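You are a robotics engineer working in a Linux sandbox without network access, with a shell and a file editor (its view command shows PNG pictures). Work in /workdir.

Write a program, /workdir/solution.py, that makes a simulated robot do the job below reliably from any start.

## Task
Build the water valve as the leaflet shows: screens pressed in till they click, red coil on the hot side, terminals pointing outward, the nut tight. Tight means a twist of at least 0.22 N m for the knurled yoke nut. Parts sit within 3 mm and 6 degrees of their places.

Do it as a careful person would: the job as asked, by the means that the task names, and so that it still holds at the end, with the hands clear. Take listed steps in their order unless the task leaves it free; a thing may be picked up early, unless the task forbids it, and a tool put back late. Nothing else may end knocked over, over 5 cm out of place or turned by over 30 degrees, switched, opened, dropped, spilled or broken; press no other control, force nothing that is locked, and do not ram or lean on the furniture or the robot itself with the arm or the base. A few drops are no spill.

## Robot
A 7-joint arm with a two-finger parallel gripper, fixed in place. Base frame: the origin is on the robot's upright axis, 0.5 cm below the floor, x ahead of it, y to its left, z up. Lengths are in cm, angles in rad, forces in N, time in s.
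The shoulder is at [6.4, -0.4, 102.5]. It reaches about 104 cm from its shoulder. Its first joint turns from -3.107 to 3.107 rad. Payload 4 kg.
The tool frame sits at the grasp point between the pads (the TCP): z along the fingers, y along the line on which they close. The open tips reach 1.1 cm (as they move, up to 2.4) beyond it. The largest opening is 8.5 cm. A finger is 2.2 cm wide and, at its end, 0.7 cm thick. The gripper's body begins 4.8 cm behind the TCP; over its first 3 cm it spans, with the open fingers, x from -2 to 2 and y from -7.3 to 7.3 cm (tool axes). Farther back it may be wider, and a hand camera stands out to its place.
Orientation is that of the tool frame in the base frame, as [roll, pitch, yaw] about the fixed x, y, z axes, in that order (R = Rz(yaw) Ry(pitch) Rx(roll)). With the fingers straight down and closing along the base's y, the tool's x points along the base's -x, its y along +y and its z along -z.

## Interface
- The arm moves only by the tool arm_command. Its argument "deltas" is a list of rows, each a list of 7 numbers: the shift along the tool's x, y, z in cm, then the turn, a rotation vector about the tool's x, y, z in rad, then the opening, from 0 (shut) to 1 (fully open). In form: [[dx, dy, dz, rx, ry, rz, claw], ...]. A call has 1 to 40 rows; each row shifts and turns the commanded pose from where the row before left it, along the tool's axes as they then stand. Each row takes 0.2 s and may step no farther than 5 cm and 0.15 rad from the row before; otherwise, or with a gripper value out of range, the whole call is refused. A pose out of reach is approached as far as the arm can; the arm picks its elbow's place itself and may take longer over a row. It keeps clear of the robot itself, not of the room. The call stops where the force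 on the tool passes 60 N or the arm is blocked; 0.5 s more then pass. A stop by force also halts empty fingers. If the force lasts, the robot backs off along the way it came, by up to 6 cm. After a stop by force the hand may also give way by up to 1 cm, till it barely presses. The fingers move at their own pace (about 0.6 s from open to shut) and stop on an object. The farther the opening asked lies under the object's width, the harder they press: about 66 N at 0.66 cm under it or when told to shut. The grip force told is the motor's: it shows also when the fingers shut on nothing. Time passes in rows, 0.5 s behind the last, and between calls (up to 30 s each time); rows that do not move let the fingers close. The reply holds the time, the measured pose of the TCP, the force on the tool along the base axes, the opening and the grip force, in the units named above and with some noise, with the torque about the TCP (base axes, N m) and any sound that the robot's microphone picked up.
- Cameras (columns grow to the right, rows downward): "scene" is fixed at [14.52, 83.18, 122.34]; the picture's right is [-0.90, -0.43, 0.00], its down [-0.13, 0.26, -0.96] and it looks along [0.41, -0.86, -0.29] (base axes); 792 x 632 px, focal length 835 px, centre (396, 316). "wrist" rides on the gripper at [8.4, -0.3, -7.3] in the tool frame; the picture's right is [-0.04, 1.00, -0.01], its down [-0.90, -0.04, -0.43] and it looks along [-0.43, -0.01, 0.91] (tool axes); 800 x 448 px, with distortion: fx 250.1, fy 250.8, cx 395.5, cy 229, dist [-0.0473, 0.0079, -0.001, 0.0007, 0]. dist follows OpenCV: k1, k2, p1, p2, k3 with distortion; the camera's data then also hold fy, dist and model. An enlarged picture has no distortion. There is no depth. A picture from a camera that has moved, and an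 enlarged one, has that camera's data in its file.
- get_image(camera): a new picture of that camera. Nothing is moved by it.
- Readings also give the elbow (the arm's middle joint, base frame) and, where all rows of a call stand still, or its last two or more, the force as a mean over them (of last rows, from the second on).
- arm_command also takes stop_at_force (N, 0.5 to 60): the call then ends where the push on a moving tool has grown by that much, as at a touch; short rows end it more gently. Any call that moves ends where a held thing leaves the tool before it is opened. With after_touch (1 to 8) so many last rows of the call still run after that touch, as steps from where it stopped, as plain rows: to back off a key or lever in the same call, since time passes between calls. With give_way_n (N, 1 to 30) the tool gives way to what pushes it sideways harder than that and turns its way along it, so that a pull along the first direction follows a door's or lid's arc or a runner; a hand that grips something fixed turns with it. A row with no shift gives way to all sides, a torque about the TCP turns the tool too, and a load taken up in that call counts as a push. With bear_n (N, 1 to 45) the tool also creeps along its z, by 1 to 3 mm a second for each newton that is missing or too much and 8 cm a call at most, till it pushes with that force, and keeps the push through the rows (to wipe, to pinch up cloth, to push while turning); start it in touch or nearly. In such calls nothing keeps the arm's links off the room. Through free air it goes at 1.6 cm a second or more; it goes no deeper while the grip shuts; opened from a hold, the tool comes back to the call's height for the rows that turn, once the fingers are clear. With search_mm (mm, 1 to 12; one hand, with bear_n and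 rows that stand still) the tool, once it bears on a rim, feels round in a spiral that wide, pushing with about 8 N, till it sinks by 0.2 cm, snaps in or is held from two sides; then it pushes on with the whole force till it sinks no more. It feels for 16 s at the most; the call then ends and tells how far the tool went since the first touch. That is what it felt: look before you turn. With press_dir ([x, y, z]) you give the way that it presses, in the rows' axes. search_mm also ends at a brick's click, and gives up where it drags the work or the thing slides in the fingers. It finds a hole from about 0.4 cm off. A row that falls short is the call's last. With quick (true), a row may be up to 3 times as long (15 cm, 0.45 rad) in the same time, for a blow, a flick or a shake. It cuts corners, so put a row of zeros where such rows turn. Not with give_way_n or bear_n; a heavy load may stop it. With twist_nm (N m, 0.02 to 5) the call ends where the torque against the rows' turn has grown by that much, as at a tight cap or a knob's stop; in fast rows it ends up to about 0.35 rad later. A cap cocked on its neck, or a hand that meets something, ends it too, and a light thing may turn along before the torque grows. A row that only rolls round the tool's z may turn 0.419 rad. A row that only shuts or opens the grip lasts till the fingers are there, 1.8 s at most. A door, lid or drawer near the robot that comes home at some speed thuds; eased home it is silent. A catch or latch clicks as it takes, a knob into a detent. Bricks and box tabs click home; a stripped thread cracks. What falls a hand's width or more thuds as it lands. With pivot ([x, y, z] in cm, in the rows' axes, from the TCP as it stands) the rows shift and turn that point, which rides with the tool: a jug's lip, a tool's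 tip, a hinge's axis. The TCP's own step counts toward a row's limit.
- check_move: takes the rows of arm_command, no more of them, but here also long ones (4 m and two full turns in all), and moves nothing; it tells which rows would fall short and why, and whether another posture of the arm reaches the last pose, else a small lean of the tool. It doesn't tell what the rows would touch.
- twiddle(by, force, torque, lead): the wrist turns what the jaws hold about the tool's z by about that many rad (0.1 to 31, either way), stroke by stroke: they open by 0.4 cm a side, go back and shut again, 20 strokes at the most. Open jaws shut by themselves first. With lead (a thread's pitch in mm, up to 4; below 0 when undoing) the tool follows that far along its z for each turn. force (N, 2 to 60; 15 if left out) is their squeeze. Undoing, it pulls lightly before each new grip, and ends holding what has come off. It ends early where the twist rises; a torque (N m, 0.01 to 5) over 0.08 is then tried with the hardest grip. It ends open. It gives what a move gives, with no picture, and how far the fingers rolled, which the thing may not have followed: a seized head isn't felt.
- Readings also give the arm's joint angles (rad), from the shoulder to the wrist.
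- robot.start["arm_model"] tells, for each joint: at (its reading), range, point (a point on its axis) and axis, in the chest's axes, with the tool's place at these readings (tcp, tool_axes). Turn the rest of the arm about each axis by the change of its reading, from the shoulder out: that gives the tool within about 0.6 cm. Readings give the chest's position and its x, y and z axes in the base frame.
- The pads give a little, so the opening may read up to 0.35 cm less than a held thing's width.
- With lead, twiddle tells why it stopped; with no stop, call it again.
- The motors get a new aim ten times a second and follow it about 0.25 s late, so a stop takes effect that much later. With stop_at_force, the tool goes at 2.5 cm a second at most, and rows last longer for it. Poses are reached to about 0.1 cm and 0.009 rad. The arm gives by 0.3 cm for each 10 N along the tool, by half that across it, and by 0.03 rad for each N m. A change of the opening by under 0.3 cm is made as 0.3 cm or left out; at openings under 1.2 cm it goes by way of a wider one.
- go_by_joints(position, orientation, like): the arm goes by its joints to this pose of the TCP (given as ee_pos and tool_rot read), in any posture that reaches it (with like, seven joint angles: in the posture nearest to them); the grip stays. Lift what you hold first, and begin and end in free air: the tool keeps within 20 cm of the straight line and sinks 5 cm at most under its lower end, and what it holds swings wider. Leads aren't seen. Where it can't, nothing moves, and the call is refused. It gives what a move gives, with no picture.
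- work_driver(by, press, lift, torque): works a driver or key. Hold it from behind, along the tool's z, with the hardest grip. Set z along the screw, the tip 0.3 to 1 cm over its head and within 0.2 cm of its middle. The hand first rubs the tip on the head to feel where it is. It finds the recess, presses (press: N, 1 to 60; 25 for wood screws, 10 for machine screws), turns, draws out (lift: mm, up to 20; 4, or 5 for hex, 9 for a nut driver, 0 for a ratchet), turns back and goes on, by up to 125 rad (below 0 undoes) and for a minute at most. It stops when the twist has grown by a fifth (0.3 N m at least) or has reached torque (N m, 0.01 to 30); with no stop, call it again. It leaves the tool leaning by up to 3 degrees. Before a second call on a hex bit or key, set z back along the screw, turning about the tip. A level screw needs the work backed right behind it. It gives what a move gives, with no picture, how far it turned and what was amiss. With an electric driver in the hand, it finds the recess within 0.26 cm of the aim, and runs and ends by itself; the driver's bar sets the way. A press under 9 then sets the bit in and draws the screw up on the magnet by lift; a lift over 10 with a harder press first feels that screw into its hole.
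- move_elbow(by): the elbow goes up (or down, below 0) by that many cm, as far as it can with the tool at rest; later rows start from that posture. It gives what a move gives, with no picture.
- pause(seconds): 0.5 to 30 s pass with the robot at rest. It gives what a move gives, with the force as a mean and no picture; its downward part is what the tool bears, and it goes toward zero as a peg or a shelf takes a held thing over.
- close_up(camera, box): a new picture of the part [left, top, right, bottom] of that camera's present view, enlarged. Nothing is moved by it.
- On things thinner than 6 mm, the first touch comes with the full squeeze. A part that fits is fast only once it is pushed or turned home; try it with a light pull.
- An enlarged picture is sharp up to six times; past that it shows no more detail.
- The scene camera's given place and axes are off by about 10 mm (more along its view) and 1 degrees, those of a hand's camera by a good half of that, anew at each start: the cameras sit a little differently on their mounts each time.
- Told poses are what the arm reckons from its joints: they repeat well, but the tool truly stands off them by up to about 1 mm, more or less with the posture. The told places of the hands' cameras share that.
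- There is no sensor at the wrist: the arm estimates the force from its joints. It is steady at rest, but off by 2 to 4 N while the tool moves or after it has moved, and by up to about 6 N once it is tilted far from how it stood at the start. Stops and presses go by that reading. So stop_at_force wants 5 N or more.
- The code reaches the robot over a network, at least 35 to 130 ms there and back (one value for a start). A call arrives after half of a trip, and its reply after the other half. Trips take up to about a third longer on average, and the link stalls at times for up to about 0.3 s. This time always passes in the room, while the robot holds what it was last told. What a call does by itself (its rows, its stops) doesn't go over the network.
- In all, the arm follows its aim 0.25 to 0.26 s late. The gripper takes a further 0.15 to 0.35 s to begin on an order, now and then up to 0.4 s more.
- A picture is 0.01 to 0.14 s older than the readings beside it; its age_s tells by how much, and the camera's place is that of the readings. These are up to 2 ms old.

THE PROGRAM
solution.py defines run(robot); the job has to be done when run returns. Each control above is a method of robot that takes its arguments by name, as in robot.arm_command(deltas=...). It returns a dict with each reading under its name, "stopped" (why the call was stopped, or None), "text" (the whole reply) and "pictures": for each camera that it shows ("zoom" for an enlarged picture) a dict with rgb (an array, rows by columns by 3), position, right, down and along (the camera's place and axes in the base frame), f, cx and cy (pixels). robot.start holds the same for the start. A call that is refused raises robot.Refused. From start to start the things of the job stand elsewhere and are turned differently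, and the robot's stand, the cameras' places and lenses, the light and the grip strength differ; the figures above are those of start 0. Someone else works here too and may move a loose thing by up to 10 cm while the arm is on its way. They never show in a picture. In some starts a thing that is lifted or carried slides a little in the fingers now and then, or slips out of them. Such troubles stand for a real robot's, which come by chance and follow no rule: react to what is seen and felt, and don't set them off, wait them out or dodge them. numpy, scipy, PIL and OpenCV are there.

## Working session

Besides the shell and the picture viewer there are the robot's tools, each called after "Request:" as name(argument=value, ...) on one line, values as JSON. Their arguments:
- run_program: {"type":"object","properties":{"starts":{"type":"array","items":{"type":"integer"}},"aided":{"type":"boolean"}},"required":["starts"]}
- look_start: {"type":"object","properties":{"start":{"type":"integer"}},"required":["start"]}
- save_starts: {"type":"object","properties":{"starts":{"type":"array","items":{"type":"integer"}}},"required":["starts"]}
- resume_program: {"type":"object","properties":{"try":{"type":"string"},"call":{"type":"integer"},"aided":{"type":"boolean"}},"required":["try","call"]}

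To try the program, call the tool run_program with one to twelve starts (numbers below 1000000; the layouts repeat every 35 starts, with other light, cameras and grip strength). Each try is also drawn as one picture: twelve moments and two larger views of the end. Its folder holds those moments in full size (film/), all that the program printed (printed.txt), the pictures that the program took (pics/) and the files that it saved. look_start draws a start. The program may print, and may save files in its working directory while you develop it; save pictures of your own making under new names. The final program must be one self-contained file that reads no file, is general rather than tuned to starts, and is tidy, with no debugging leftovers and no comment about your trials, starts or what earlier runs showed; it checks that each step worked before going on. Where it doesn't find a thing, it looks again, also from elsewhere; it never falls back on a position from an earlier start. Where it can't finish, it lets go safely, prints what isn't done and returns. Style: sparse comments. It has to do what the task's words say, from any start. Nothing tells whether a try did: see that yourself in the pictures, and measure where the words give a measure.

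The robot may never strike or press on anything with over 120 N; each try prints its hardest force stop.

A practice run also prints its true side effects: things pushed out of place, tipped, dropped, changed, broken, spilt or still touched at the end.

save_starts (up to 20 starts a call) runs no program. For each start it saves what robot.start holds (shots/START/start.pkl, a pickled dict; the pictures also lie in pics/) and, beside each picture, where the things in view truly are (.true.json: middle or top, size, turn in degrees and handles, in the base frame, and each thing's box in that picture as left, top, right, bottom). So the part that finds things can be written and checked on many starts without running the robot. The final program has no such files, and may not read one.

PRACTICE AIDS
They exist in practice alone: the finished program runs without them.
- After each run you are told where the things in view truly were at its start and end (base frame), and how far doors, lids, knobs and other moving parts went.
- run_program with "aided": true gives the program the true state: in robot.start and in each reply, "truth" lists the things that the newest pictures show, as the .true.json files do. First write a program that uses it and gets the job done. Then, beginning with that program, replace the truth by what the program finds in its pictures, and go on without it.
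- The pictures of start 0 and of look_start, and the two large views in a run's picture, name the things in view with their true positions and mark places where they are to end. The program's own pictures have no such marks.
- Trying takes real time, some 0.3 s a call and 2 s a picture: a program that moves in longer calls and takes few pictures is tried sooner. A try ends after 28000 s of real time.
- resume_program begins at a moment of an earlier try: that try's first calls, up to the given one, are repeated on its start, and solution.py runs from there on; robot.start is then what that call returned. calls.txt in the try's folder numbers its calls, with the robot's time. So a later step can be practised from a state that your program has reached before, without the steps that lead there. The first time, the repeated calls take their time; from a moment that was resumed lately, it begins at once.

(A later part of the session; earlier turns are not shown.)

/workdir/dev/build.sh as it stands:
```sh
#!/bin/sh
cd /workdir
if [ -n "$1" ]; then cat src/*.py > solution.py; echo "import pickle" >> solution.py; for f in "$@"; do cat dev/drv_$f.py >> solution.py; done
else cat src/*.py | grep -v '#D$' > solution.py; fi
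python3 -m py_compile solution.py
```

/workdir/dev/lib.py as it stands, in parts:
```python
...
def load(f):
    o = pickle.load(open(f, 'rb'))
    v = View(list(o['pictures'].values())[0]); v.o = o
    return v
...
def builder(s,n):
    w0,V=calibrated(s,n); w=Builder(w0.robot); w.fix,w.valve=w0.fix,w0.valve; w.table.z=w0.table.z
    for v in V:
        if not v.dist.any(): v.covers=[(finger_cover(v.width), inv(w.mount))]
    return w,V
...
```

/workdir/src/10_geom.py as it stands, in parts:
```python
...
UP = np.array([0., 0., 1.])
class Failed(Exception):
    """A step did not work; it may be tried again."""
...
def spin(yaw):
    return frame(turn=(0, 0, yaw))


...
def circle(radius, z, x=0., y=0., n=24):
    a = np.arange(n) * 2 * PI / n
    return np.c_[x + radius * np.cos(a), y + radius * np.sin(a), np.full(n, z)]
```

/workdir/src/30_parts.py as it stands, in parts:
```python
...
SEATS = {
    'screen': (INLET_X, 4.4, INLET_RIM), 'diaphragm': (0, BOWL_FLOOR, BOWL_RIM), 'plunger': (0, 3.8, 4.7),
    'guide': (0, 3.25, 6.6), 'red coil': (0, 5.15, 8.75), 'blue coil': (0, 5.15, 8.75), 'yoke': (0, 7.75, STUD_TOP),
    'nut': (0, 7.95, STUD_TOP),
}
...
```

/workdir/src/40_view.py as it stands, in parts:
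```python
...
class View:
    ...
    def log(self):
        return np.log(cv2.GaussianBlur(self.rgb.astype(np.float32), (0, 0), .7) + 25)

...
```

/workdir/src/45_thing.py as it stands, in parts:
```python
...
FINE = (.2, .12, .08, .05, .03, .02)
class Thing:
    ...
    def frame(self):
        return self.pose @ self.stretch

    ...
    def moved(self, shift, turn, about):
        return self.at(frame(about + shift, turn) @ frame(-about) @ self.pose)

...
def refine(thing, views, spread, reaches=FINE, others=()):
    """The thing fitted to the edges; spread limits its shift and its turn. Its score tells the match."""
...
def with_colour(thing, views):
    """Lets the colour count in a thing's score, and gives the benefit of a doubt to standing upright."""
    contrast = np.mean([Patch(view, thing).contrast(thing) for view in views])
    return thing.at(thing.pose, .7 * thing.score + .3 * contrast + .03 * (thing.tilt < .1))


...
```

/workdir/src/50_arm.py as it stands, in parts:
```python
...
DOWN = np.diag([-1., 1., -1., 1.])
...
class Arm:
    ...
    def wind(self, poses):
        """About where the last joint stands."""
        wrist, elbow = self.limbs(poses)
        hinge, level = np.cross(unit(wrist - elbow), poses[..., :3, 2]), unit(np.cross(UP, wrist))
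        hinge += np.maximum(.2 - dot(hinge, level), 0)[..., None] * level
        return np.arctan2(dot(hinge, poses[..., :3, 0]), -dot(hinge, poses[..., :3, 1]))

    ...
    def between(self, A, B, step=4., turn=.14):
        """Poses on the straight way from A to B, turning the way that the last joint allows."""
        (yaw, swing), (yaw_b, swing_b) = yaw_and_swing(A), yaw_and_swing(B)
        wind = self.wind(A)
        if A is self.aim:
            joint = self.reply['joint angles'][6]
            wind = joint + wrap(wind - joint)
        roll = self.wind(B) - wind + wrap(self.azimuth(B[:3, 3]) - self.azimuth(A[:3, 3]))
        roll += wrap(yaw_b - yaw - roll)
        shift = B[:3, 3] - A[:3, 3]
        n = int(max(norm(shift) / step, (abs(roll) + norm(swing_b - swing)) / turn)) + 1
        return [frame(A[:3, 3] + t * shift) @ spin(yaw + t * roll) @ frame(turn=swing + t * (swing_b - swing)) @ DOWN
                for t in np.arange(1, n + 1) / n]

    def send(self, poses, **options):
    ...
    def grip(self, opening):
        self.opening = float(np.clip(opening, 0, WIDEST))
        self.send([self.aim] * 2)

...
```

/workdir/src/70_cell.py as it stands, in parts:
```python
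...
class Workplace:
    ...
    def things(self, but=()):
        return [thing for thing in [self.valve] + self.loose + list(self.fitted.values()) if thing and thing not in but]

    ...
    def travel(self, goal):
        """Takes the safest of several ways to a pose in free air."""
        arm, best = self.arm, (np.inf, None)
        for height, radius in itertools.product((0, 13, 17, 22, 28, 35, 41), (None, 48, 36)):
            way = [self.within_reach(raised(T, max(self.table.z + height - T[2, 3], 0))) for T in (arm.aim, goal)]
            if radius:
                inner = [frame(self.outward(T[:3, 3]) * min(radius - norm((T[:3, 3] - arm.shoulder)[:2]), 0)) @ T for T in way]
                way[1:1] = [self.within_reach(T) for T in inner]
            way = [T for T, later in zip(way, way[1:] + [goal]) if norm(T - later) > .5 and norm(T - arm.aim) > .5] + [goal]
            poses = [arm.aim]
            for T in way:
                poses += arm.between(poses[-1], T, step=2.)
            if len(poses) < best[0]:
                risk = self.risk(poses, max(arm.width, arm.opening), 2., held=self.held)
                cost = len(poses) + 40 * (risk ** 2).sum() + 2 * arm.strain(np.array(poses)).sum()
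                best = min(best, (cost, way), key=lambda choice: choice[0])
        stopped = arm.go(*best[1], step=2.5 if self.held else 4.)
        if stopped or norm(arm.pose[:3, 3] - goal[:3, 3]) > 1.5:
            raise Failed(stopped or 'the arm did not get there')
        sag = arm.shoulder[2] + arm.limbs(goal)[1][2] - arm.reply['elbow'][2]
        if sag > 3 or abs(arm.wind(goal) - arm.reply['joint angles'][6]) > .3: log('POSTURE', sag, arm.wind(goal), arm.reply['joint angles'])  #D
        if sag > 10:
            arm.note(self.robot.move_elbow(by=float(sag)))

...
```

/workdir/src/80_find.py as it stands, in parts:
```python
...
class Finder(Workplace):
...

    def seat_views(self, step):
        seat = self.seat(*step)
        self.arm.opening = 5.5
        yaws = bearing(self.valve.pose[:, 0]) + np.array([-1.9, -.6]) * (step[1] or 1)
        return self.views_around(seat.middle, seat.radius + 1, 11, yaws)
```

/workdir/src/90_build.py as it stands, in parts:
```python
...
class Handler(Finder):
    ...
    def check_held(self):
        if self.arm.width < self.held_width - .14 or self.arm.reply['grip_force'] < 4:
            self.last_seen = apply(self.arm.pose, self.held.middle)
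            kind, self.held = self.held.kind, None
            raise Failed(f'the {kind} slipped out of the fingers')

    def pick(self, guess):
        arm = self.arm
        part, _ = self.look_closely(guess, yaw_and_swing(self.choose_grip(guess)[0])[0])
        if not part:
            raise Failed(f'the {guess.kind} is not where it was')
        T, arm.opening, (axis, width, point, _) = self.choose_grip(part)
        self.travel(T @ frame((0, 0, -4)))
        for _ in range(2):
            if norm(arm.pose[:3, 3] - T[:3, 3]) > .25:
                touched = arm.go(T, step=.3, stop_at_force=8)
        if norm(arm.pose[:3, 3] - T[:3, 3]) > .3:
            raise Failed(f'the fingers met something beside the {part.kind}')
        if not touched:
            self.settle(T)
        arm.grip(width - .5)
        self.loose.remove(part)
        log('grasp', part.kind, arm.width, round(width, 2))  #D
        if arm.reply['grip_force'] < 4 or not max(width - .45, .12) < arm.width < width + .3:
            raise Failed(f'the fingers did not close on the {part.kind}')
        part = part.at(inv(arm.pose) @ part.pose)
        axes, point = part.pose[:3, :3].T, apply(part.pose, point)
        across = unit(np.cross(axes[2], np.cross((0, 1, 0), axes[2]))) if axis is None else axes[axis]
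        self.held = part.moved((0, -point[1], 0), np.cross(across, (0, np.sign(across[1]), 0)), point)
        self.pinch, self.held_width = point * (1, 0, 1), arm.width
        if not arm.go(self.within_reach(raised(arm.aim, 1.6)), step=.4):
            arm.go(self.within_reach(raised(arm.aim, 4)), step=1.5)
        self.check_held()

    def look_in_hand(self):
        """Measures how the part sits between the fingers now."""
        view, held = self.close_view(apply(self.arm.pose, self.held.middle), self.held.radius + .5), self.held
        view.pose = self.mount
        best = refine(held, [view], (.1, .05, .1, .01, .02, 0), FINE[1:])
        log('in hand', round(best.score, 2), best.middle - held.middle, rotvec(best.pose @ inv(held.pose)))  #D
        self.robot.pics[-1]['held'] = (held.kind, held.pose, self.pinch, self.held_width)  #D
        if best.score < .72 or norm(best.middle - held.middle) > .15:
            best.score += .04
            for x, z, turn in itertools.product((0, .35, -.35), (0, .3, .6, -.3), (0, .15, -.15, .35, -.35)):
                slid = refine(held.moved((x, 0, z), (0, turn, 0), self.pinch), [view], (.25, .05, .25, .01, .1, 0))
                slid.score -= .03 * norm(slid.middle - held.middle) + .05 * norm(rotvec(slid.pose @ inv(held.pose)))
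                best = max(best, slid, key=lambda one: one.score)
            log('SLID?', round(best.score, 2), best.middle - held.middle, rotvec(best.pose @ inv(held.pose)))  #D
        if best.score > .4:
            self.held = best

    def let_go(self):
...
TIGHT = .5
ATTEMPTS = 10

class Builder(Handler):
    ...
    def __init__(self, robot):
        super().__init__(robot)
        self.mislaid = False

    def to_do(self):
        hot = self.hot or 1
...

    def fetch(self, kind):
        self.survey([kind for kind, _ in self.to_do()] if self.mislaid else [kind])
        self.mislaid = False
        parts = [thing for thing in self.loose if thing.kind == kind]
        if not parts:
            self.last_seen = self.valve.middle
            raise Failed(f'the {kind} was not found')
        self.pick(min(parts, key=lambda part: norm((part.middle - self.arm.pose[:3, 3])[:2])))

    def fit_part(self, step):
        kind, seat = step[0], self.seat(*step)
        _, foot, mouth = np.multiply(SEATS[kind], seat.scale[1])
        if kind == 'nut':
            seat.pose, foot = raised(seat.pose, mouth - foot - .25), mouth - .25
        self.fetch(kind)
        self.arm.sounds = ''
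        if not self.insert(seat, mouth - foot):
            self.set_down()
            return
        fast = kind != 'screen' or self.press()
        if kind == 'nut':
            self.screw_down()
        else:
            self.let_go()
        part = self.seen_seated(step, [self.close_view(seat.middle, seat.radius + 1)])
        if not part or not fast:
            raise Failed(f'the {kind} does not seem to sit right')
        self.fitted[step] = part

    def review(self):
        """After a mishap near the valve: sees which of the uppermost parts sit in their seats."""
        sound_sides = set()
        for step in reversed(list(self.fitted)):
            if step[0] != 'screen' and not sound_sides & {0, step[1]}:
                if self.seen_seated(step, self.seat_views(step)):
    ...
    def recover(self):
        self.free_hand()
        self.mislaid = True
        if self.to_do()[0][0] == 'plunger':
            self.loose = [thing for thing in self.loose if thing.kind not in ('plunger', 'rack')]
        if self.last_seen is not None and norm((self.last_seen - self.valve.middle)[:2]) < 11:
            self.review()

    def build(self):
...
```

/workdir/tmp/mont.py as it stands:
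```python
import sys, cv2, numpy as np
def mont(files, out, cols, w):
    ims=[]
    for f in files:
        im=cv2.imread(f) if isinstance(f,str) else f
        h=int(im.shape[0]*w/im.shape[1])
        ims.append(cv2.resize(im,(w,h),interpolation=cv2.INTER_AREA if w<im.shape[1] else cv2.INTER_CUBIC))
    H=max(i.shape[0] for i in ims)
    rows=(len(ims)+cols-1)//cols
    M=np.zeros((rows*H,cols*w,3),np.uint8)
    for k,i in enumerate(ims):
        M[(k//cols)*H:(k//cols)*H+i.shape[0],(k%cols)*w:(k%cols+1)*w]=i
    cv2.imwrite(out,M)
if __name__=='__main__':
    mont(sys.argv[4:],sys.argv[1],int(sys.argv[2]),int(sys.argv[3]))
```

```bash
cd /workdir && python3 - <<'E'
exec(open('/workdir/dev/lib.py').read())
st=pickle.load(open('runs/012_start8/start.pkl','rb')); m=st['arm_model']
for k in m: print(k, np.array(m[k]).tolist() if k!='text' else '')
w,V=builder(8,'012'); print(w.arm.links, w.arm.shoulder)
E
sed -n '201,208p' runs/012_start8/calls.txt | cut -c1-400; ls runs/012_start8
```

```text
at [0.55292, 0.15603, -0.1974, 1.57952, 0.03089, 1.40883, 2.38883]
range [[-3.05433, 3.05433], [-2.19911, 2.19911], [-3.05433, 3.05433], [0.03491, 2.53073], [-3.05433, 3.05433], [-2.04204, 2.04204], [-3.05433, 3.05433]]
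point [[6.0, 0.0, -12.84], [6.28, -0.46, 0.0], [9.4, 0.72, 20.78], [11.75, 2.9, 41.58], [26.33, 17.44, 38.25], [33.95, 24.6, 36.54], [33.93, 24.61, 19.79]]
axis [[0.0, 0.0, 1.0], [-0.5252, 0.851, 0.0], [-0.1323, -0.0817, -0.9878], [-0.6798, 0.7328, 0.0305], [-0.7202, -0.6748, 0.1611], [-0.6837, 0.7297, 0.0], [-0.0001, -0.0001, 1.0]]
slides [False, False, False, False, False, False, False]
tcp [33.94, 24.61, 5.59]
tool_axes [[-1.0, -0.0002, -0.0001], [-0.0002, 1.0, 0.0001], [0.0001, 0.0001, -1.0]]
[42.073 31.45  30.95 ] [  6.    -0.01 102.49]
201 337.1 s arm_command
202 337.2 s close_up
203 340.9 s arm_command
204 342.1 s arm_command
205 343.4 s arm_command
206 345.4 s arm_command
207 348.9 s arm_command
208 350.1 s arm_command
H.npy
cal.pkl
calls.txt
film
film.png
log.txt
pics
pics.pkl
printed.txt
solution.py
start.pkl
```

```bash
cd /workdir && cat > dev/ed.py <<'E'
def ed(p, *pairs):
    p='/workdir/src/'+p; s=open(p).read()
    for a,b in zip(pairs[::2],pairs[1::2]):
        assert s.count(a)==1, (s.count(a), a)
        s=s.replace(a,b)
    open(p,'w').write(s)
E
python3 - <<'E'
exec(open('/workdir/dev/ed.py').read())
ed('50_arm.py','''"""Poses on the straight way from A to B, turning the way that the last joint allows."""''','''"""Poses from A to B with the wrist on a straight line, turning the way that the last joint allows."""''',
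'''        shift = B[:3, 3] - A[:3, 3]
        n = int(max(norm(shift) / step, (abs(roll) + norm(swing_b - swing)) / turn)) + 1
        return [frame(A[:3, 3] + t * shift) @ spin(yaw + t * roll) @ frame(turn=swing + t * (swing_b - swing)) @ DOWN
                for t in np.arange(1, n + 1) / n]
''','''        hand = frame((0, 0, self.links[2]))
        a, b = (A @ inv(hand))[:3, 3], (B @ inv(hand))[:3, 3]

        def at(t):
            return frame(a + t * (b - a)) @ spin(yaw + t * roll) @ frame(turn=swing + t * (swing_b - swing)) @ DOWN @ hand

        length = 8 * norm(np.diff([at(t)[:3, 3] for t in np.linspace(0, 1, 9)], axis=0), axis=1).max()
        n = int(max(length / step, (abs(roll) + norm(swing_b - swing)) / turn)) + 1
        return [at(t) for t in np.arange(1, n + 1) / n]
''')
ed('45_thing.py',".03 * (thing.tilt < .1))",".08 / len(views) * (thing.tilt < .1))")
ed('70_cell.py',"if sag > 3 or abs(arm.wind(goal) - arm.reply['joint angles'][6]) > .3:","if sag > 8 or abs(arm.wind(goal) - arm.reply['joint angles'][6]) > .9:")
ed('80_find.py','''    def seat_views(self, step):''','''    def seen_askew(self, step, views):
        """The part, if these views show it caught on the way into its seat."""
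        seat, others = self.seat(*step), self.things(self.loose)
        _, foot, mouth = SEATS[step[0]]
        turns = np.r_[np.zeros((1, 3)), circle(.2, 0, n=6), circle(.45, 0, n=8)]
        found = [refine(seat.moved(lift * UP, turn, seat.pose[:3, 3]), views, (.3, .3, .3, .15, .15, .1), (.4,) + FINE, others)
                 for lift in np.arange(.1, mouth - foot + .5, .6) for turn in turns]
        part = max(found, key=lambda one: one.score)
        log('askew?', part, part.middle - seat.middle)  #D
        return part if part.score > .62 else None

    def seat_views(self, step):''')
ed('90_build.py',"self.arm.reply['grip_force'] < 4:\n            self.last_seen","self.arm.reply['grip_force'] < 1:\n            self.last_seen",
"        arm.grip(width - .5)\n","        arm.grip(width - (.22 if part.kind == 'diaphragm' else .5))\n",
"if arm.reply['grip_force'] < 4 or not","if arm.reply['grip_force'] < 1 or not",
"log('grasp', part.kind, arm.width, round(width, 2))","log('grasp', part.kind, arm.width, round(width, 2), arm.reply['grip_force'])",
"            best.score += .04\n","            best.score = max(best.score + .04, .68)\n",
'''        if best.score > .4:
            self.held = best
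''','''        self.held = best
''',
'''            self.check_held()
        return False


# ----''','''            self.check_held()
        self.last_seen = seat.middle
        raise Failed(f'the {seat.kind} does not go in')


# ----''',
'''    def fetch(self, kind):
''','''    def fetch(self, seat):
        kind = seat.kind
''',
"norm((part.middle - self.arm.pose[:3, 3])[:2])))","norm(part.middle - seat.middle)))",
"self.fetch(kind)","self.fetch(seat)",
'''            self.fitted[step] = part

    def free_hand''','''            self.fitted[step] = part
        elif not part:
            part = self.seen_askew(step, views)
            if part:
                self.loose = [thing for thing in self.loose if norm(thing.middle - part.middle) > 1.5] + [part]

    def free_hand''',
'''        self.free_hand()
        self.mislaid = True
''','''        self.disturbed |= self.last_seen is not None and norm((self.last_seen - self.valve.middle)[:2]) < 11
        self.free_hand()
        self.mislaid = True
''',
'''        if self.last_seen is not None and norm((self.last_seen - self.valve.middle)[:2]) < 11:
            self.review()
''','''        if self.disturbed:
            self.review()
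            self.disturbed = False
''',
"        self.mislaid = False\n\n    def to_do","        self.mislaid = self.disturbed = False\n\n    def to_do",
"ATTEMPTS = 10","ATTEMPTS = 14")
E
dev/build.sh log main
```

```text
(no output)
```

Request:
run_program(starts=[0,1,2,3,4,5,6,7,8,9,10,11], aided=true)

```text
start 0: the program did not end by itself; ended at 116 s after 79 calls; force stops 0; side effects: none; picture: runs/013_start0/film.png
truly, at the start (base frame, cm): diaphragm middle [54.8, 17.2, 83.9], turned -107.0 degrees; plunger middle [65.3, 16.4, 84.8], turned -107.0 degrees; plunger guide middle [47.4, 0.9, 85.8], turned 127.0 degrees; red coil middle [45.2, 21.0, 84.3], turned 14.0 degrees; diaphragm middle [73.8, 27.0, 83.9], turned 17.0 degrees; plunger middle [67.4, 12.3, 84.8], turned -13.0 degrees; plunger guide middle [52.9, 38.5, 85.8], turned -124.0 degrees; blue coil middle [45.6, 34.3, 84.3], turned -75.0 degrees; coil yoke middle [57.7, -17.6, 83.6], turned 168.0 degrees; inlet screen middle [57.3, -27.1, 84.1], turned -111.0 degrees; inlet screen middle [48.2, -25.2, 84.1], turned 40.0 degrees; knurled yoke nut middle [48.1, 13.3, 84.3], turned -58.0 degrees
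truly, at the end (base frame, cm): diaphragm middle [54.8, 17.2, 83.9], turned -107.0 degrees; plunger middle [65.3, 16.4, 84.8], turned -107.0 degrees; plunger guide middle [47.4, 0.9, 85.8], turned 127.0 degrees; red coil middle [45.2, 21.0, 84.3], turned 14.0 degrees; diaphragm middle [73.8, 27.0, 83.9], turned 17.0 degrees; plunger middle [67.4, 12.3, 84.8], turned -13.0 degrees; plunger guide middle [52.9, 38.5, 85.8], turned -124.0 degrees; blue coil middle [45.6, 34.3, 84.3], turned -75.0 degrees; coil yoke middle [57.7, -17.6, 83.6], turned 168.0 degrees; inlet screen middle [57.3, -27.1, 84.1], turned -111.0 degrees; inlet screen middle [48.2, -25.2, 84.1], turned 40.0 degrees; knurled yoke nut middle [48.1, 13.3, 84.3], turned -58.0 degrees; plunger rack middle [66.3, 14.4, 83.8], turned -63.0 degrees; valve leaflet middle [89.3, -11.5, 97.6], turned -100.0 degrees; lid middle [91.8, 23.4, 95.6], turned -140.0 degrees; stain powder tub middle [91.8, 23.4, 89.4], turned -140.0 degrees

start 1: the program ran to its end; ended at 672 s after 473 calls; force stops 0; side effects: none; picture: runs/013_start1/film.png
truly, at the start (base frame, cm): diaphragm middle [53.2, 26.0, 70.7], turned 156.0 degrees; plunger middle [46.8, 7.0, 71.6], turned 157.0 degrees; plunger guide middle [42.0, 21.1, 72.5], turned -108.0 degrees; red coil middle [45.3, 13.9, 71.2], turned 111.0 degrees; diaphragm middle [81.5, 21.7, 70.7], turned -77.0 degrees; plunger middle [46.2, 3.0, 71.6], turned 63.0 degrees; plunger guide middle [70.1, 5.4, 72.5], turned -132.0 degrees; blue coil middle [41.9, -15.5, 71.2], turned 23.0 degrees; coil yoke middle [44.8, -8.6, 70.5], turned -20.0 degrees; inlet screen middle [69.9, 18.0, 70.9], turned -46.0 degrees; inlet screen middle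 [51.3, -16.5, 70.9], turned 174.0 degrees; knurled yoke nut middle [54.6, -23.6, 71.1], turned 21.0 degrees; wood stain tin middle [59.2, -38.2, 75.5], turned 47.0 degrees; plunger rack middle [46.5, 5.0, 70.6], turned -99.0 degrees
truly, at the end (base frame, cm): diaphragm middle [53.2, 26.0, 70.7], turned 156.0 degrees; plunger middle [46.8, 7.0, 71.6], turned 157.0 degrees; plunger guide middle [42.0, 21.1, 72.5], turned -108.0 degrees; red coil middle [45.3, 13.9, 71.2], turned 111.0 degrees; diaphragm middle [80.5, 21.4, 70.7], turned -74.0 degrees; plunger middle [46.2, 3.0, 71.6], turned 63.0 degrees; plunger guide middle [70.1, 5.4, 72.5], turned -132.0 degrees; blue coil middle [41.9, -15.5, 71.2], turned 23.0 degrees; coil yoke middle [44.8, -8.6, 70.5], turned -20.0 degrees; inlet screen middle [59.2, -8.5, 75.0], turned -95.0 degrees; inlet screen middle [59.7, -3.0, 75.0], turned -95.0 degrees; knurled yoke nut middle [54.6, -23.6, 71.1], turned 21.0 degrees; plunger rack middle [46.5, 5.0, 70.6], turned -99.0 degrees; lid middle [65.8, 37.2, 80.8], turned 55.0 degrees
Stopped: no good grip on the diaphragm. Not done: diaphragm, diaphragm, plunger, plunger, guide, guide, red coil, blue coil, yoke, nut

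start 2: the program did not end by itself; ended at 75 s after 78 calls; force stops 0; side effects: none; picture: runs/013_start2/film.png
truly, at the start (base frame, cm): diaphragm middle [61.4, 33.2, 76.1], turned -78.0 degrees; plunger middle [52.8, 36.0, 77.1], turned -71.0 degrees; plunger guide middle [66.6, 29.2, 78.1], turned -145.0 degrees; red coil middle [50.3, 11.4, 76.6], turned 146.0 degrees; diaphragm middle [55.2, 54.9, 76.1], turned 171.0 degrees; plunger middle [51.9, 32.1, 77.1], turned -5.0 degrees; plunger guide middle [55.0, 25.0, 78.1], turned -108.0 degrees; blue coil middle [71.7, 0.2, 76.6], turned 61.0 degrees; coil yoke middle [59.2, 3.5, 75.9], turned -68.0 degrees; inlet screen middle [71.9, 31.9, 76.3], turned -160.0 degrees; inlet screen middle [56.6, 13.0, 76.3], turned 117.0 degrees; knurled yoke nut middle [47.0, 19.1, 76.6], turned -110.0 degrees
truly, at the end (base frame, cm): diaphragm middle [61.4, 33.2, 76.1], turned -78.0 degrees; plunger middle [52.8, 36.0, 77.1], turned -71.0 degrees; plunger guide middle [66.6, 29.2, 78.1], turned -145.0 degrees; red coil middle [50.3, 11.4, 76.6], turned 146.0 degrees; diaphragm middle [55.2, 54.9, 76.1], turned 171.0 degrees; plunger middle [51.9, 32.1, 77.1], turned -5.0 degrees; plunger guide middle [55.0, 25.0, 78.1], turned -108.0 degrees; blue coil middle [71.7, 0.2, 76.6], turned 61.0 degrees; coil yoke middle [59.2, 3.5, 75.9], turned -68.0 degrees; inlet screen middle [71.9, 31.9, 76.3], turned -160.0 degrees; inlet screen middle [56.6, 13.0, 76.3], turned 117.0 degrees; knurled yoke nut middle [47.0, 19.1, 76.6], turned -110.0 degrees

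start 3: the program did not end by itself; ended at 128 s after 102 calls; force stops 0; side effects: none; picture: runs/013_start3/film.png
truly, at the start (base frame, cm): diaphragm middle [55.4, 36.3, 82.3], turned -86.0 degrees; plunger middle [48.2, 24.2, 83.3], turned -77.0 degrees; plunger guide middle [43.5, 6.7, 84.3], turned 125.0 degrees; red coil middle [70.2, -20.6, 82.8], turned 125.0 degrees; diaphragm middle [67.2, -0.6, 82.3], turned -61.0 degrees; plunger middle [47.8, 19.4, 83.3], turned 59.0 degrees; plunger guide middle [74.3, 11.7, 84.3], turned -174.0 degrees; blue coil middle [63.4, 25.4, 82.8], turned 7.0 degrees; coil yoke middle [45.2, -0.8, 82.0], turned 49.0 degrees; inlet screen middle [69.8, 29.4, 82.5], turned -20.0 degrees; inlet screen middle [37.6, 21.4, 82.5], turned -13.0 degrees; knurled yoke nut middle [53.0, -12.9, 82.7], turned -62.0 degrees; plunger rack middle [48.0, 21.8, 82.1], turned -95.0 degrees; oil can middle [44.3, 55.1, 91.4], turned -109.0 degrees
truly, at the end (base frame, cm): diaphragm middle [55.4, 36.3, 82.3], turned -86.0 degrees; plunger middle [48.2, 24.2, 83.3], turned -77.0 degrees; plunger guide middle [43.5, 6.7, 84.3], turned 125.0 degrees; red coil middle [70.2, -20.6, 82.8], turned 125.0 degrees; diaphragm middle [67.2, -0.6, 82.3], turned -61.0 degrees; plunger middle [47.8, 19.4, 83.3], turned 59.0 degrees; plunger guide middle [74.3, 11.7, 84.3], turned -174.0 degrees; blue coil middle [63.4, 25.4, 82.8], turned 7.0 degrees; coil yoke middle [45.2, -0.8, 82.0], turned 49.0 degrees; inlet screen middle [69.8, 29.4, 82.5], turned -20.0 degrees; inlet screen middle [37.6, 21.4, 82.5], turned -13.0 degrees; knurled yoke nut middle [53.0, -12.9, 82.7], turned -62.0 degrees; plunger rack middle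 [48.0, 21.8, 82.1], turned -95.0 degrees; oil can middle [44.3, 55.1, 91.4], turned -109.0 degrees

start 4: the program did not end by itself; ended at 77 s after 78 calls; force stops 0; side effects: none; picture: runs/013_start4/film.png
truly, at the start (base frame, cm): diaphragm middle [72.8, 19.1, 66.5], turned 101.0 degrees; plunger middle [61.5, 27.3, 67.5], turned -98.0 degrees; plunger guide middle [70.5, 21.7, 66.6], turned 152.0 degrees; red coil middle [55.2, 18.4, 67.0], turned -31.0 degrees; diaphragm middle [55.0, 5.1, 66.5], turned 71.0 degrees; plunger middle [63.0, 23.4, 67.5], turned 56.0 degrees; plunger guide middle [73.7, 23.9, 68.4], turned 91.0 degrees; blue coil middle [68.9, -10.2, 67.0], turned 175.0 degrees; coil yoke middle [77.8, -17.5, 66.2], turned 146.0 degrees; inlet screen middle [56.6, 29.7, 66.7], turned -145.0 degrees; inlet screen middle [61.4, -3.3, 66.7], turned -154.0 degrees; knurled yoke nut middle [77.6, 28.2, 66.9], turned -140.0 degrees; plunger rack middle [62.2, 25.3, 66.4], turned -70.0 degrees
truly, at the end (base frame, cm): diaphragm middle [72.8, 19.1, 66.5], turned 101.0 degrees; plunger middle [61.5, 27.3, 67.5], turned -98.0 degrees; plunger guide middle [70.5, 21.7, 66.6], turned 152.0 degrees; red coil middle [55.2, 18.4, 67.0], turned -31.0 degrees; diaphragm middle [55.0, 5.1, 66.5], turned 71.0 degrees; plunger middle [63.0, 23.4, 67.5], turned 56.0 degrees; plunger guide middle [73.7, 23.9, 68.4], turned 91.0 degrees; blue coil middle [68.9, -10.2, 67.0], turned 175.0 degrees; coil yoke middle [77.8, -17.5, 66.2], turned 146.0 degrees; inlet screen middle [56.6, 29.7, 66.7], turned -145.0 degrees; inlet screen middle [61.4, -3.3, 66.7], turned -154.0 degrees; knurled yoke nut middle [77.6, 28.2, 66.9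], turned -140.0 degrees

start 5: the program did not end by itself; ended at 79 s after 78 calls; force stops 0; side effects: none; picture: runs/013_start5/film.png
truly, at the start (base frame, cm): diaphragm middle [46.4, -3.1, 78.1], turned 91.0 degrees; plunger middle [62.9, 22.3, 79.1], turned -27.0 degrees; plunger guide middle [47.4, 7.8, 80.0], turned -31.0 degrees; red coil middle [57.0, -22.4, 78.6], turned 94.0 degrees; diaphragm middle [65.1, -7.6, 78.1], turned 100.0 degrees; plunger middle [63.8, 18.0, 79.1], turned 66.0 degrees; plunger guide middle [76.3, 23.5, 80.0], turned -71.0 degrees; blue coil middle [53.6, 20.2, 78.6], turned 175.0 degrees; coil yoke middle [76.4, -15.2, 77.8], turned -175.0 degrees; inlet screen middle [78.7, 10.8, 78.3], turned -150.0 degrees; inlet screen middle [69.8, -11.7, 78.3], turned -140.0 degrees; knurled yoke nut middle [45.6, 19.7, 78.5], turned 111.0 degrees; spray bottle middle [70.2, -39.4, 90.3], turned 130.0 degrees
truly, at the end (base frame, cm): diaphragm middle [46.4, -3.1, 78.1], turned 91.0 degrees; plunger middle [62.9, 22.3, 79.1], turned -27.0 degrees; plunger guide middle [47.4, 7.8, 80.0], turned -31.0 degrees; red coil middle [57.0, -22.4, 78.6], turned 94.0 degrees; diaphragm middle [65.1, -7.6, 78.1], turned 100.0 degrees; plunger middle [63.8, 18.0, 79.1], turned 66.0 degrees; plunger guide middle [76.3, 23.5, 80.0], turned -71.0 degrees; blue coil middle [53.6, 20.2, 78.6], turned 175.0 degrees; coil yoke middle [76.4, -15.2, 77.8], turned -175.0 degrees; inlet screen middle [78.7, 10.8, 78.3], turned -150.0 degrees; inlet screen middle [69.8, -11.7, 78.3], turned -140.0 degrees; knurled yoke nut middle [45.6, 19.7, 78.5], turned 111.0 degrees; oil can middle [47.0, 40.1, 86.3], turned -170.0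 degrees

start 6: the program did not end by itself; ended at 82 s after 79 calls; force stops 0; side effects: none; picture: runs/013_start6/film.png
truly, at the start (base frame, cm): diaphragm middle [42.7, -2.5, 74.0], turned 26.0 degrees; plunger middle [46.7, 13.0, 75.0], turned 99.0 degrees; plunger guide middle [74.0, 3.7, 76.0], turned 119.0 degrees; red coil middle [49.9, 1.1, 74.5], turned 40.0 degrees; diaphragm middle [70.6, 8.9, 74.0], turned -102.0 degrees; plunger middle [49.3, 8.7, 75.0], turned -81.0 degrees; plunger guide middle [73.4, 25.2, 76.0], turned 56.0 degrees; blue coil middle [66.1, 28.9, 74.5], turned 99.0 degrees; coil yoke middle [75.5, -11.5, 73.7], turned 50.0 degrees; inlet screen middle [59.8, 6.1, 74.1], turned 10.0 degrees; inlet screen middle [41.0, -25.3, 74.1], turned -117.0 degrees; knurled yoke nut middle [49.1, -21.8, 74.4], turned 34.0 degrees
truly, at the end (base frame, cm): diaphragm middle [42.7, -2.5, 74.0], turned 26.0 degrees; plunger middle [46.7, 13.0, 75.0], turned 99.0 degrees; plunger guide middle [74.0, 3.7, 76.0], turned 119.0 degrees; red coil middle [49.9, 1.1, 74.5], turned 40.0 degrees; diaphragm middle [70.6, 8.9, 74.0], turned -102.0 degrees; plunger middle [49.3, 8.7, 75.0], turned -81.0 degrees; plunger guide middle [73.4, 25.2, 76.0], turned 56.0 degrees; blue coil middle [66.1, 28.9, 74.5], turned 99.0 degrees; coil yoke middle [75.5, -11.5, 73.7], turned 50.0 degrees; inlet screen middle [59.8, 6.1, 74.1], turned 10.0 degrees; inlet screen middle [41.0, -25.3, 74.1], turned -117.0 degrees; knurled yoke nut middle [49.1, -21.8, 74.4], turned 34.0 degrees; plunger rack middle [48.0, 10.8, 73.8], turned -59.0 degrees; valve leaflet middle [92.4, -7.4, 86.5], turned -99.0 degrees

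start 7: the program ran to its end; ended at 790 s after 521 calls; force stops 0; side effects: none; picture: runs/013_start7/film.png
truly, at the start (base frame, cm): diaphragm middle [38.8, 16.5, 80.6], turned -144.0 degrees; plunger middle [33.0, 38.0, 81.6], turned -77.0 degrees; plunger guide middle [4.1, 32.2, 82.6], turned 108.0 degrees; red coil middle [30.3, 56.3, 81.1], turned 103.0 degrees; diaphragm middle [43.4, 10.3, 80.6], turned 77.0 degrees; plunger middle [34.0, 33.1, 81.6], turned -65.0 degrees; plunger guide middle [45.4, 42.9, 82.6], turned -173.0 degrees; blue coil middle [68.4, 9.7, 81.1], turned -125.0 degrees; coil yoke middle [31.4, 14.8, 80.3], turned 130.0 degrees; inlet screen middle [72.1, 7.2, 80.8], turned -112.0 degrees; inlet screen middle [51.2, 38.9, 80.8], turned 5.0 degrees; knurled yoke nut middle [37.1, 1.9, 81.1], turned 170.0 degrees; plunger rack middle [33.5, 35.6, 80.5], turned -79.0 degrees; lid middle [15.7, 65.7, 96.6], turned -10.0 degrees; penetrating oil can middle [15.7, 65.7, 88.7], turned -10.0 degrees
truly, at the end (base frame, cm): diaphragm middle [38.9, 16.2, 80.6], turned -148.0 degrees; plunger middle [33.0, 38.0, 81.6], turned -77.0 degrees; plunger guide middle [4.1, 32.2, 82.6], turned 108.0 degrees; red coil middle [30.3, 56.3, 81.1], turned 103.0 degrees; diaphragm middle [43.4, 10.3, 80.6], turned 77.0 degrees; plunger middle [34.0, 33.1, 81.6], turned -65.0 degrees; plunger guide middle [45.4, 42.9, 82.6], turned -173.0 degrees; blue coil middle [68.4, 9.7, 81.1], turned -125.0 degrees; coil yoke middle [31.4, 14.8, 80.3], turned 130.0 degrees; inlet screen middle [50.5, 15.7, 85.4], turned 137.0 degrees; inlet screen middle [45.5, 20.3, 85.4], turned -43.0 degrees; knurled yoke nut middle [37.1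, 1.9, 81.1], turned 170.0 degrees; plunger rack middle [33.5, 35.6, 80.5], turned -79.0 degrees
Stopped: no good grip on the diaphragm. Not done: diaphragm, diaphragm, plunger, plunger, guide, guide, red coil, blue coil, yoke, nut

start 8: the program did not end by itself; ended at 83 s after 78 calls; force stops 0; side effects: none; picture: runs/013_start8/film.png
truly, at the start (base frame, cm): diaphragm middle [46.2, 39.1, 74.6], turned 97.0 degrees; plunger middle [64.5, 21.6, 75.6], turned 108.0 degrees; plunger guide middle [43.1, 10.1, 76.5], turned -167.0 degrees; red coil middle [54.3, -4.6, 75.5], turned -178.0 degrees; diaphragm middle [92.1, 18.3, 74.6], turned -91.0 degrees; plunger middle [68.0, 18.5, 75.6], turned -65.0 degrees; plunger guide middle [52.3, 25.3, 76.5], turned 10.0 degrees; blue coil middle [56.9, 22.7, 75.1], turned 149.0 degrees; coil yoke middle [58.9, -29.7, 74.4], turned -75.0 degrees; inlet screen middle [46.7, -0.5, 74.8], turned 56.0 degrees; inlet screen middle [57.1, 16.5, 74.8], turned 57.0 degrees; knurled yoke nut middle [51.8, -13.7, 75.0], turned 179.0 degrees
truly, at the end (base frame, cm): diaphragm middle [46.2, 39.1, 74.6], turned 97.0 degrees; plunger middle [64.5, 21.6, 75.6], turned 108.0 degrees; plunger guide middle [43.1, 10.1, 76.5], turned -167.0 degrees; red coil middle [54.3, -4.6, 75.5], turned -178.0 degrees; diaphragm middle [92.1, 18.3, 74.6], turned -91.0 degrees; plunger middle [68.0, 18.5, 75.6], turned -65.0 degrees; plunger guide middle [52.3, 25.3, 76.5], turned 10.0 degrees; blue coil middle [56.9, 22.7, 75.1], turned 149.0 degrees; coil yoke middle [58.9, -29.7, 74.4], turned -75.0 degrees; inlet screen middle [46.7, -0.5, 74.8], turned 56.0 degrees; inlet screen middle [57.1, 16.5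, 74.8], turned 57.0 degrees; knurled yoke nut middle [51.8, -13.7, 75.0], turned 179.0 degrees

start 9: the program ran to its end; ended at 991 s after 620 calls; force stops 0; side effects: none; picture: runs/013_start9/film.png
truly, at the start (base frame, cm): diaphragm middle [72.3, 44.4, 76.0], turned 32.0 degrees; plunger middle [54.1, 39.4, 77.0], turned -164.0 degrees; plunger guide middle [46.8, 25.9, 77.9], turned -98.0 degrees; red coil middle [66.9, -3.8, 76.5], turned 99.0 degrees; diaphragm middle [78.4, 36.5, 76.0], turned 25.0 degrees; plunger middle [53.4, 34.8, 77.0], turned -8.0 degrees; plunger guide middle [42.6, 31.6, 77.9], turned 142.0 degrees; blue coil middle [52.5, 18.0, 76.5], turned -69.0 degrees; coil yoke middle [77.0, -5.6, 75.7], turned -74.0 degrees; inlet screen middle [72.6, 29.4, 76.2], turned -33.0 degrees; inlet screen middle [76.3, 16.6, 76.2], turned 173.0 degrees; knurled yoke nut middle [48.4, -4.1, 76.4], turned -175.0 degrees; lid middle [50.4, 51.5, 91.2], turned -34.0 degrees; plunger rack middle [53.7, 37.1, 75.9], turned -99.0 degrees; penetrating oil can middle [50.4, 51.5, 83.7], turned -34.0 degrees
truly, at the end (base frame, cm): diaphragm middle [72.4, 44.4, 76.0], turned 34.0 degrees; plunger middle [54.1, 39.4, 77.0], turned -164.0 degrees; plunger guide middle [46.8, 25.9, 77.9], turned -98.0 degrees; red coil middle [66.9, -3.8, 76.5], turned 99.0 degrees; diaphragm middle [67.0, 20.1, 79.0], turned 127.0 degrees; plunger middle [53.4, 34.8, 77.0], turned -8.0 degrees; plunger guide middle [42.6, 31.6, 77.9], turned 142.0 degrees; blue coil middle [52.5, 18.0, 76.5], turned -69.0 degrees; coil yoke middle [77.0, -5.6, 75.7], turned -74.0 degrees; inlet screen middle [61.5, 19.6, 80.6], turned 95.0 degrees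; inlet screen middle [62.1, 13.3, 80.6], turned 95.0 degrees; knurled yoke nut middle [48.4, -4.1, 76.4], turned -175.0 degrees; lid middle [50.4, 51.5, 91.2], turned -34.0 degrees; plunger rack middle [53.7, 37.1, 75.9], turned -99.0 degrees; penetrating oil can middle [50.4, 51.5, 83.7], turned -34.0 degrees
Stopped: no good grip on the diaphragm. Not done: diaphragm, plunger, plunger, guide, guide, red coil, blue coil, yoke, nut

start 10: the program ran to its end; ended at 744 s after 464 calls; force stops 0; side effects: none; picture: runs/013_start10/film.png
truly, at the start (base frame, cm): diaphragm middle [42.2, 9.5, 82.7], turned 128.0 degrees; plunger middle [55.9, 23.5, 83.7], turned -88.0 degrees; plunger guide middle [53.3, 8.7, 84.6], turned -123.0 degrees; red coil middle [71.6, -27.6, 83.2], turned 142.0 degrees; diaphragm middle [47.1, -5.0, 82.7], turned -23.0 degrees; plunger middle [55.3, 19.0, 83.7], turned -118.0 degrees; plunger guide middle [47.6, 0.8, 84.6], turned 2.0 degrees; blue coil middle [58.8, -19.7, 83.2], turned 106.0 degrees; coil yoke middle [73.6, 18.8, 82.5], turned 179.0 degrees; inlet screen middle [53.1, 0.0, 82.9], turned 87.0 degrees; inlet screen middle [65.3, 13.3, 82.9], turned 14.0 degrees; knurled yoke nut middle [68.0, 37.3, 83.1], turned -132.0 degrees
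truly, at the end (base frame, cm): diaphragm middle [42.2, 9.5, 82.7], turned 128.0 degrees; plunger middle [55.9, 23.5, 83.7], turned -88.0 degrees; plunger guide middle [53.3, 8.7, 84.6], turned -123.0 degrees; red coil middle [71.6, -27.6, 83.2], turned 142.0 degrees; diaphragm middle [47.1, -5.0, 82.7], turned -8.0 degrees; plunger middle [55.3, 19.0, 83.7], turned -118.0 degrees; plunger guide middle [47.6, 0.8, 84.6], turned 2.0 degrees; blue coil middle [58.8, -19.7, 83.2], turned 106.0 degrees; coil yoke middle [73.6, 18.8, 82.5], turned 179.0 degrees; inlet screen middle [63.9, -0.1, 87.3], turned -89.0 degrees; inlet screen middle [63.9, 6.1, 87.3], turned 90.0 degrees; knurled yoke nut middle [68.0, 37.3, 83.1], turned -132.0 degrees
Stopped: no good grip on the diaphragm. Not done: diaphragm, diaphragm, plunger, plunger, guide, guide, red coil, blue coil, yoke, nut

start 11: the program did not end by itself; ended at 91 s after 82 calls; force stops 0; side effects: none; picture: runs/013_start11/film.png
truly, at the start (base frame, cm): diaphragm middle [58.5, 56.1, 75.5], turned 138.0 degrees; plunger middle [67.1, 27.5, 76.4], turned 127.0 degrees; plunger guide middle [54.7, 13.7, 77.2], turned -158.0 degrees; red coil middle [62.7, -22.2, 75.9], turned 174.0 degrees; diaphragm middle [53.2, 3.6, 75.5], turned 43.0 degrees; plunger middle [65.4, 23.5, 76.4], turned 54.0 degrees; plunger guide middle [58.5, -6.7, 77.2], turned -43.0 degrees; blue coil middle [66.7, 15.0, 75.9], turned -149.0 degrees; coil yoke middle [47.2, -30.5, 75.2], turned 140.0 degrees; inlet screen middle [59.5, -30.3, 75.6], turned 61.0 degrees; inlet screen middle [49.3, -1.0, 75.6], turned -58.0 degrees; knurled yoke nut middle [56.5, 9.1, 75.9], turned -177.0 degrees
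truly, at the end (base frame, cm): diaphragm middle [58.5, 56.1, 75.5], turned 138.0 degrees; plunger middle [67.1, 27.5, 76.4], turned 127.0 degrees; plunger guide middle [54.7, 13.7, 77.2], turned -158.0 degrees; red coil middle [62.7, -22.2, 75.9], turned 174.0 degrees; diaphragm middle [53.2, 3.6, 75.5], turned 43.0 degrees; plunger middle [65.4, 23.5, 76.4], turned 54.0 degrees; plunger guide middle [58.5, -6.7, 77.2], turned -43.0 degrees; blue coil middle [66.7, 15.0, 75.9], turned -149.0 degrees; coil yoke middle [47.2, -30.5, 75.2], turned 140.0 degrees; inlet screen middle [59.5, -30.3, 75.6], turned 61.0 degrees; inlet screen middle [49.3, -1.0, 75.6], turned -58.0 degrees; knurled yoke nut middle [56.5, 9.1, 75.9], turned -177.0 degrees; valve leaflet middle [89.6, 1.2, 88.2], turned -114.0 degrees; plunger rack middle [66.2, 25.5, 75.4], turned -113.0 degrees; lid middle [81.8, 32.9, 86.7], turned -8.0 degrees; stain powder tub middle [81.8, 32.9, 80.8], turned -8.0 degrees
```

```bash
cd /workdir; cat runs/013_start0/printed.txt runs/013_start2/printed.txt | tail; tail -3 runs/013_start2/log.txt | cut -c1-200; tail -2 runs/013_start0/log.txt | cut -c1-200; for s in 1 7 9 10; do tail -1 runs/013_start$s/log.txt; grep "grasp dia" runs/013_start$s/log.txt | head -4; done; dmesg 2>/dev/null | tail -3; cat /sys/fs/cgroup/memory.events /sys/fs/cgroup/memory.max 2>/dev/null; free -m
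```

```text
# 76 PIC 38 get_image 
# 77 arm_com 3  74.7 [26.03, 38.8, 114.43] F [-0.7, -2.0, -2.3] Tz -0.19 w 8.51 0.1 q7 -0.024 el 144
# 78 PIC 39 get_image 
# 77 arm_com 3  79.8 [34.72, 31.55, 122.99] F [-0.6, -0.4, 0.0] Tz 0.16 w 8.51 0.1 q7 0.033 el 144
# 78 PIC 39 get_image 
END real 704 cpu 78 pics 186
grasp diaphragm 0.8 1.11 0.2
grasp diaphragm 0.84 1.11 1.1
grasp diaphragm 0.88 1.11 0.5
grasp diaphragm 0.88 1.11 0.5
END real 767 cpu 90 pics 204
grasp diaphragm 1.21 1.38 0.5
grasp diaphragm 1.15 1.38 0.0
grasp diaphragm 1.21 1.38 0.0
grasp diaphragm 1.15 1.38 0.6
END real 883 cpu 102 pics 226
grasp diaphragm 0.92 1.27 23.7
grasp diaphragm 1.09 1.27 1.8
grasp diaphragm 1.09 1.27 0.5
grasp diaphragm 1.04 1.27 0.4
END real 791 cpu 79 pics 186
grasp diaphragm 1.01 1.25 0.4
grasp diaphragm 1.01 1.25 0.1
grasp diaphragm 1.01 1.25 0.7
grasp diaphragm 1.01 1.25 0.1
               total        used        free      shared  buff/cache   available
Mem:            3983         335        3573          13         297        3647
Swap:              0           0           0
```

```bash
cd /workdir && grep -n -B5 -A6 "grasp dia" runs/013_start9/log.txt | head -64 | cut -c1-200
```

```text
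344-grip diaphragm0:0.90@[78.4 36.5 76. ] cost 1.47 1.05 w 1.2681781804550807 z [ 0.264  0.133 -0.955] x [0.853 0.43  0.296]
345-# 270 arm_com 2  454.4 [76.76, 35.77, 82.29] F [-1.2, 0.1, 0.9] Tz 0.15 w 2.87 0.1 q7 -0.065 el 117
346-# 271 arm_com 15 {'stop_at_force': 8} 458.0 [77.91, 36.26, 78.39] F [-0.6, -0.2, 1.2] Tz 0.05 w 2.87 0.1 q7 -0.052 el 114
347-# 272 arm_com 2  459.0 [77.92, 36.26, 78.43] F [-0.6, 0.1, 1.0] Tz 0.03 w 2.87 0.1 q7 -0.052 el 114
348-# 273 arm_com 2  460.7 [77.92, 36.26, 78.43] F [-0.6, -0.1, 1.1] Tz 0.04 w 0.92 23.7 q7 -0.052 el 114
349:grasp diaphragm 0.92 1.27 23.7
350-# 274 arm_com 6  462.5 [77.92, 36.29, 80.1] F [0.2, 0.0, -2.6] Tz 0.07 w 0.92 23.6 q7 -0.051 el 114
351-# 275 arm_com 4  463.9 [77.85, 36.23, 84.07] F [0.5, -0.1, -0.1] Tz 0.12 w 0.92 23.9 q7 -0.042 el 116
352-well held? 3.27 -0.15
353-SET DOWN diaphragm0:0.00@[50.  6. 76.] -3.38 [ 0.209  0.209 -0.955] [0.676 0.676 0.296]
354-# 276 arm_com 22  469.3 [49.53, 5.58, 81.37] F [-0.2, -0.3, 0.1] Tz 0.12 w 0.92 23.3 q7 0.414 el 137
355-POSTURE 1.8358906489140452 1.3929987699287627 [-0.435, 0.632, -0.574, 2.075, 0.396, 0.318, 0.414]
--
367-grip diaphragm0:0.91@[50.  6. 76.] cost 0.02 0.02 w 1.2681781804550807 z [ 0.  0. -1.] x [0.991 0.136 0.   ]
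368-# 285 arm_com 2  486.3 [50.0, 6.0, 82.52] F [0.0, -1.6, 0.8] Tz 0.18 w 2.84 0.3 q7 -0.29 el 136
369-# 286 arm_com 15 {'stop_at_force': 8} 489.9 [49.96, 6.01, 78.44] F [-1.1, 0.2, 2.1] Tz 0.08 w 2.84 0.0 q7 -0.335 el 134
370-# 287 arm_com 2  490.9 [50.01, 6.03, 78.49] F [-1.0, 0.0, 1.4] Tz 0.09 w 2.84 0.1 q7 -0.335 el 134
371-# 288 arm_com 2  492.4 [50.02, 6.02, 78.51] F [-0.7, -0.1, 1.6] Tz 0.08 w 1.09 1.8 q7 -0.335 el 134
372:grasp diaphragm 1.09 1.27 1.8
373-# 289 arm_com 6  494.2 [50.07, 6.06, 80.13] F [-0.5, -0.7, -1.3] Tz -0.02 w 1.09 1.6 q7 -0.321 el 135
374-# 290 arm_com 4  495.6 [50.05, 6.06, 84.13] F [-0.9, -0.1, -1.0] Tz 0.07 w 1.09 1.6 q7 -0.284 el 137
375-well held? -0.15 -0.15
376-# 291 arm_com 21  500.6 [66.93, 20.04, 84.22] F [1.6, 0.7, 0.8] Tz -0.01 w 1.09 1.6 q7 1.094 el 123
377-# 292 PIC 102 close_up diaphragm
378-in hand 0.59 [-0.027  0.018 -0.028] [ 0.001  0.001 -0.   ]
--
402-# 308 arm_com 2  529.1 [71.86, 44.13, 78.42] F [-1.0, 0.2, 0.2] Tz 0.03 w 2.87 0.2 q7 -0.171 el 115
403-# 309 arm_com 2  530.1 [71.79, 44.05, 78.54] F [-0.4, 0.7, -0.7] Tz 0.05 w 2.87 0.0 q7 -0.175 el 115
404-# 310 arm_com 2  531.1 [71.7, 44.13, 78.42] F [-0.2, 0.7, 0.1] Tz 0.05 w 2.87 0.4 q7 -0.176 el 115
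405-# 311 arm_com 2  532.2 [71.79, 44.12, 78.45] F [0.8, -0.3, -0.3] Tz 0.14 w 2.87 0.0 q7 -0.173 el 115
406-# 312 arm_com 2  533.6 [71.79, 44.12, 78.5] F [0.8, -0.3, -0.3] Tz 0.14 w 1.09 0.5 q7 -0.173 el 115
407:grasp diaphragm 1.09 1.27 0.5
408-MISHAP the fingers did not close on the diaphragm
409-===== ('diaphragm', -1) the fingers did not close on the diaphragm
410-# 313 arm_com 3  534.8 [71.79, 44.12, 78.5] F [0.7, -0.3, 0.0] Tz 0.14 w 1.09 0.1 q7 -0.173 el 115
411-# 314 arm_com 2  536.3 [71.79, 44.12, 78.49] F [0.7, -0.3, -0.2] Tz 0.14 w 2.07 0.7 q7 -0.173 el 115
412-# 315 arm_com 6  538.1 [70.73, 43.3, 82.82] F [-0.1, 0.8, -2.1] Tz -0.01 w 2.07 0.0 q7 -0.187 el 118
413-===== ('diaphragm', -1) None
--
448-grip diaphragm0:0.91@[72.3 44.4 76. ] cost 1.05 1.05 w 1.2681781804550807 z [ 0.245  0.165 -0.955] x [0.793 0.532 0.296]
449-# 346 arm_com 2  579.8 [70.66, 43.48, 82.18] F [-0.1, 0.6, -0.1] Tz 0.09 w 2.84 0.4 q7 -0.253 el 117
450-# 347 arm_com 15 {'stop_at_force': 8} 583.4 [71.66, 44.19, 78.36] F [-0.3, -0.2, 1.5] Tz 0.23 w 2.84 0.1 q7 -0.229 el 114
451-# 348 arm_com 2  584.5 [71.79, 44.09, 78.43] F [-0.6, 0.2, 1.0] Tz 0.18 w 2.84 0.1 q7 -0.225 el 114
452-# 349 arm_com 2  585.9 [71.79, 44.1, 78.43] F [-0.6, 0.2, 1.0] Tz 0.18 w 1.04 0.4 q7 -0.225 el 114
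453:grasp diaphragm 1.04 1.27 0.4
454-MISHAP the fingers did not close on the diaphragm
455-===== ('diaphragm', -1) the fingers did not close on the diaphragm
456-# 350 arm_com 3  587.1 [71.79, 44.1, 78.43] F [-0.6, 0.2, 1.0] Tz 0.18 w 1.04 0.1 q7 -0.225 el 114
457-# 351 arm_com 2  588.5 [71.79, 44.1, 78.44] F [-0.7, 0.3, 0.9] Tz 0.17 w 2.04 0.2 q7 -0.225 el 114
458-# 352 arm_com 6  590.4 [70.64, 43.33, 82.71] F [0.5, 0.8, -1.7] Tz -0.02 w 2.04 0.0 q7 -0.246 el 117
459-===== ('diaphragm', -1) None
--
493-close diaphragm0:0.93@[72.3 44.4 76. ] -> [diaphragm0:0.90@[72.3 44.4 76. ]] diaphragm0:0.90@[72.3 44.4 76. ]
494-grip diaphragm0:0.90@[72.3 44.4 76. ] cost 1.05 1.05 w 1.2681781804550807 z [ 0.245  0.165 -0.955] x [0.793 0.532 0.296]
495-# 383 arm_com 2  636.7 [70.72, 43.59, 82.19] F [0.5, 0.4, 0.9] Tz 0.15 w 2.84 0.0 q7 -0.22 el 117
496-# 384 arm_com 14 {'stop_at_force': 8} 640.3 [71.81, 44.11, 78.45] F [-0.3, 0.5, -0.5] Tz 0.14 w 2.84 0.1 q7 -0.213 el 114
497-# 385 arm_com 2  641.7 [71.8, 44.12, 78.45] F [-0.3, 0.3, 0.0] Tz 0.15 w 1.04 0.1 q7 -0.213 el 114
498:grasp diaphragm 1.04 1.27 0.1
499-MISHAP the fingers did not close on the diaphragm
500-===== ('diaphragm', -1) the fingers did not close on the diaphragm
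501-# 386 arm_com 3  643.0 [71.8, 44.12, 78.45] F [-0.3, 0.4, 0.2] Tz 0.15 w 1.04 0.1 q7 -0.213 el 114
502-# 387 arm_com 2  644.4 [71.8, 44.12, 78.45] F [-0.4, 0.3, -0.3] Tz 0.15 w 2.04 0.1 q7 -0.213 el 114
503-# 388 arm_com 6  646.2 [70.63, 43.31, 82.74] F [-1.6, 2.3, -1.4] Tz 0.01 w 2.04 0.3 q7 -0.232 el 118
504-===== ('diaphragm', -1) None
```

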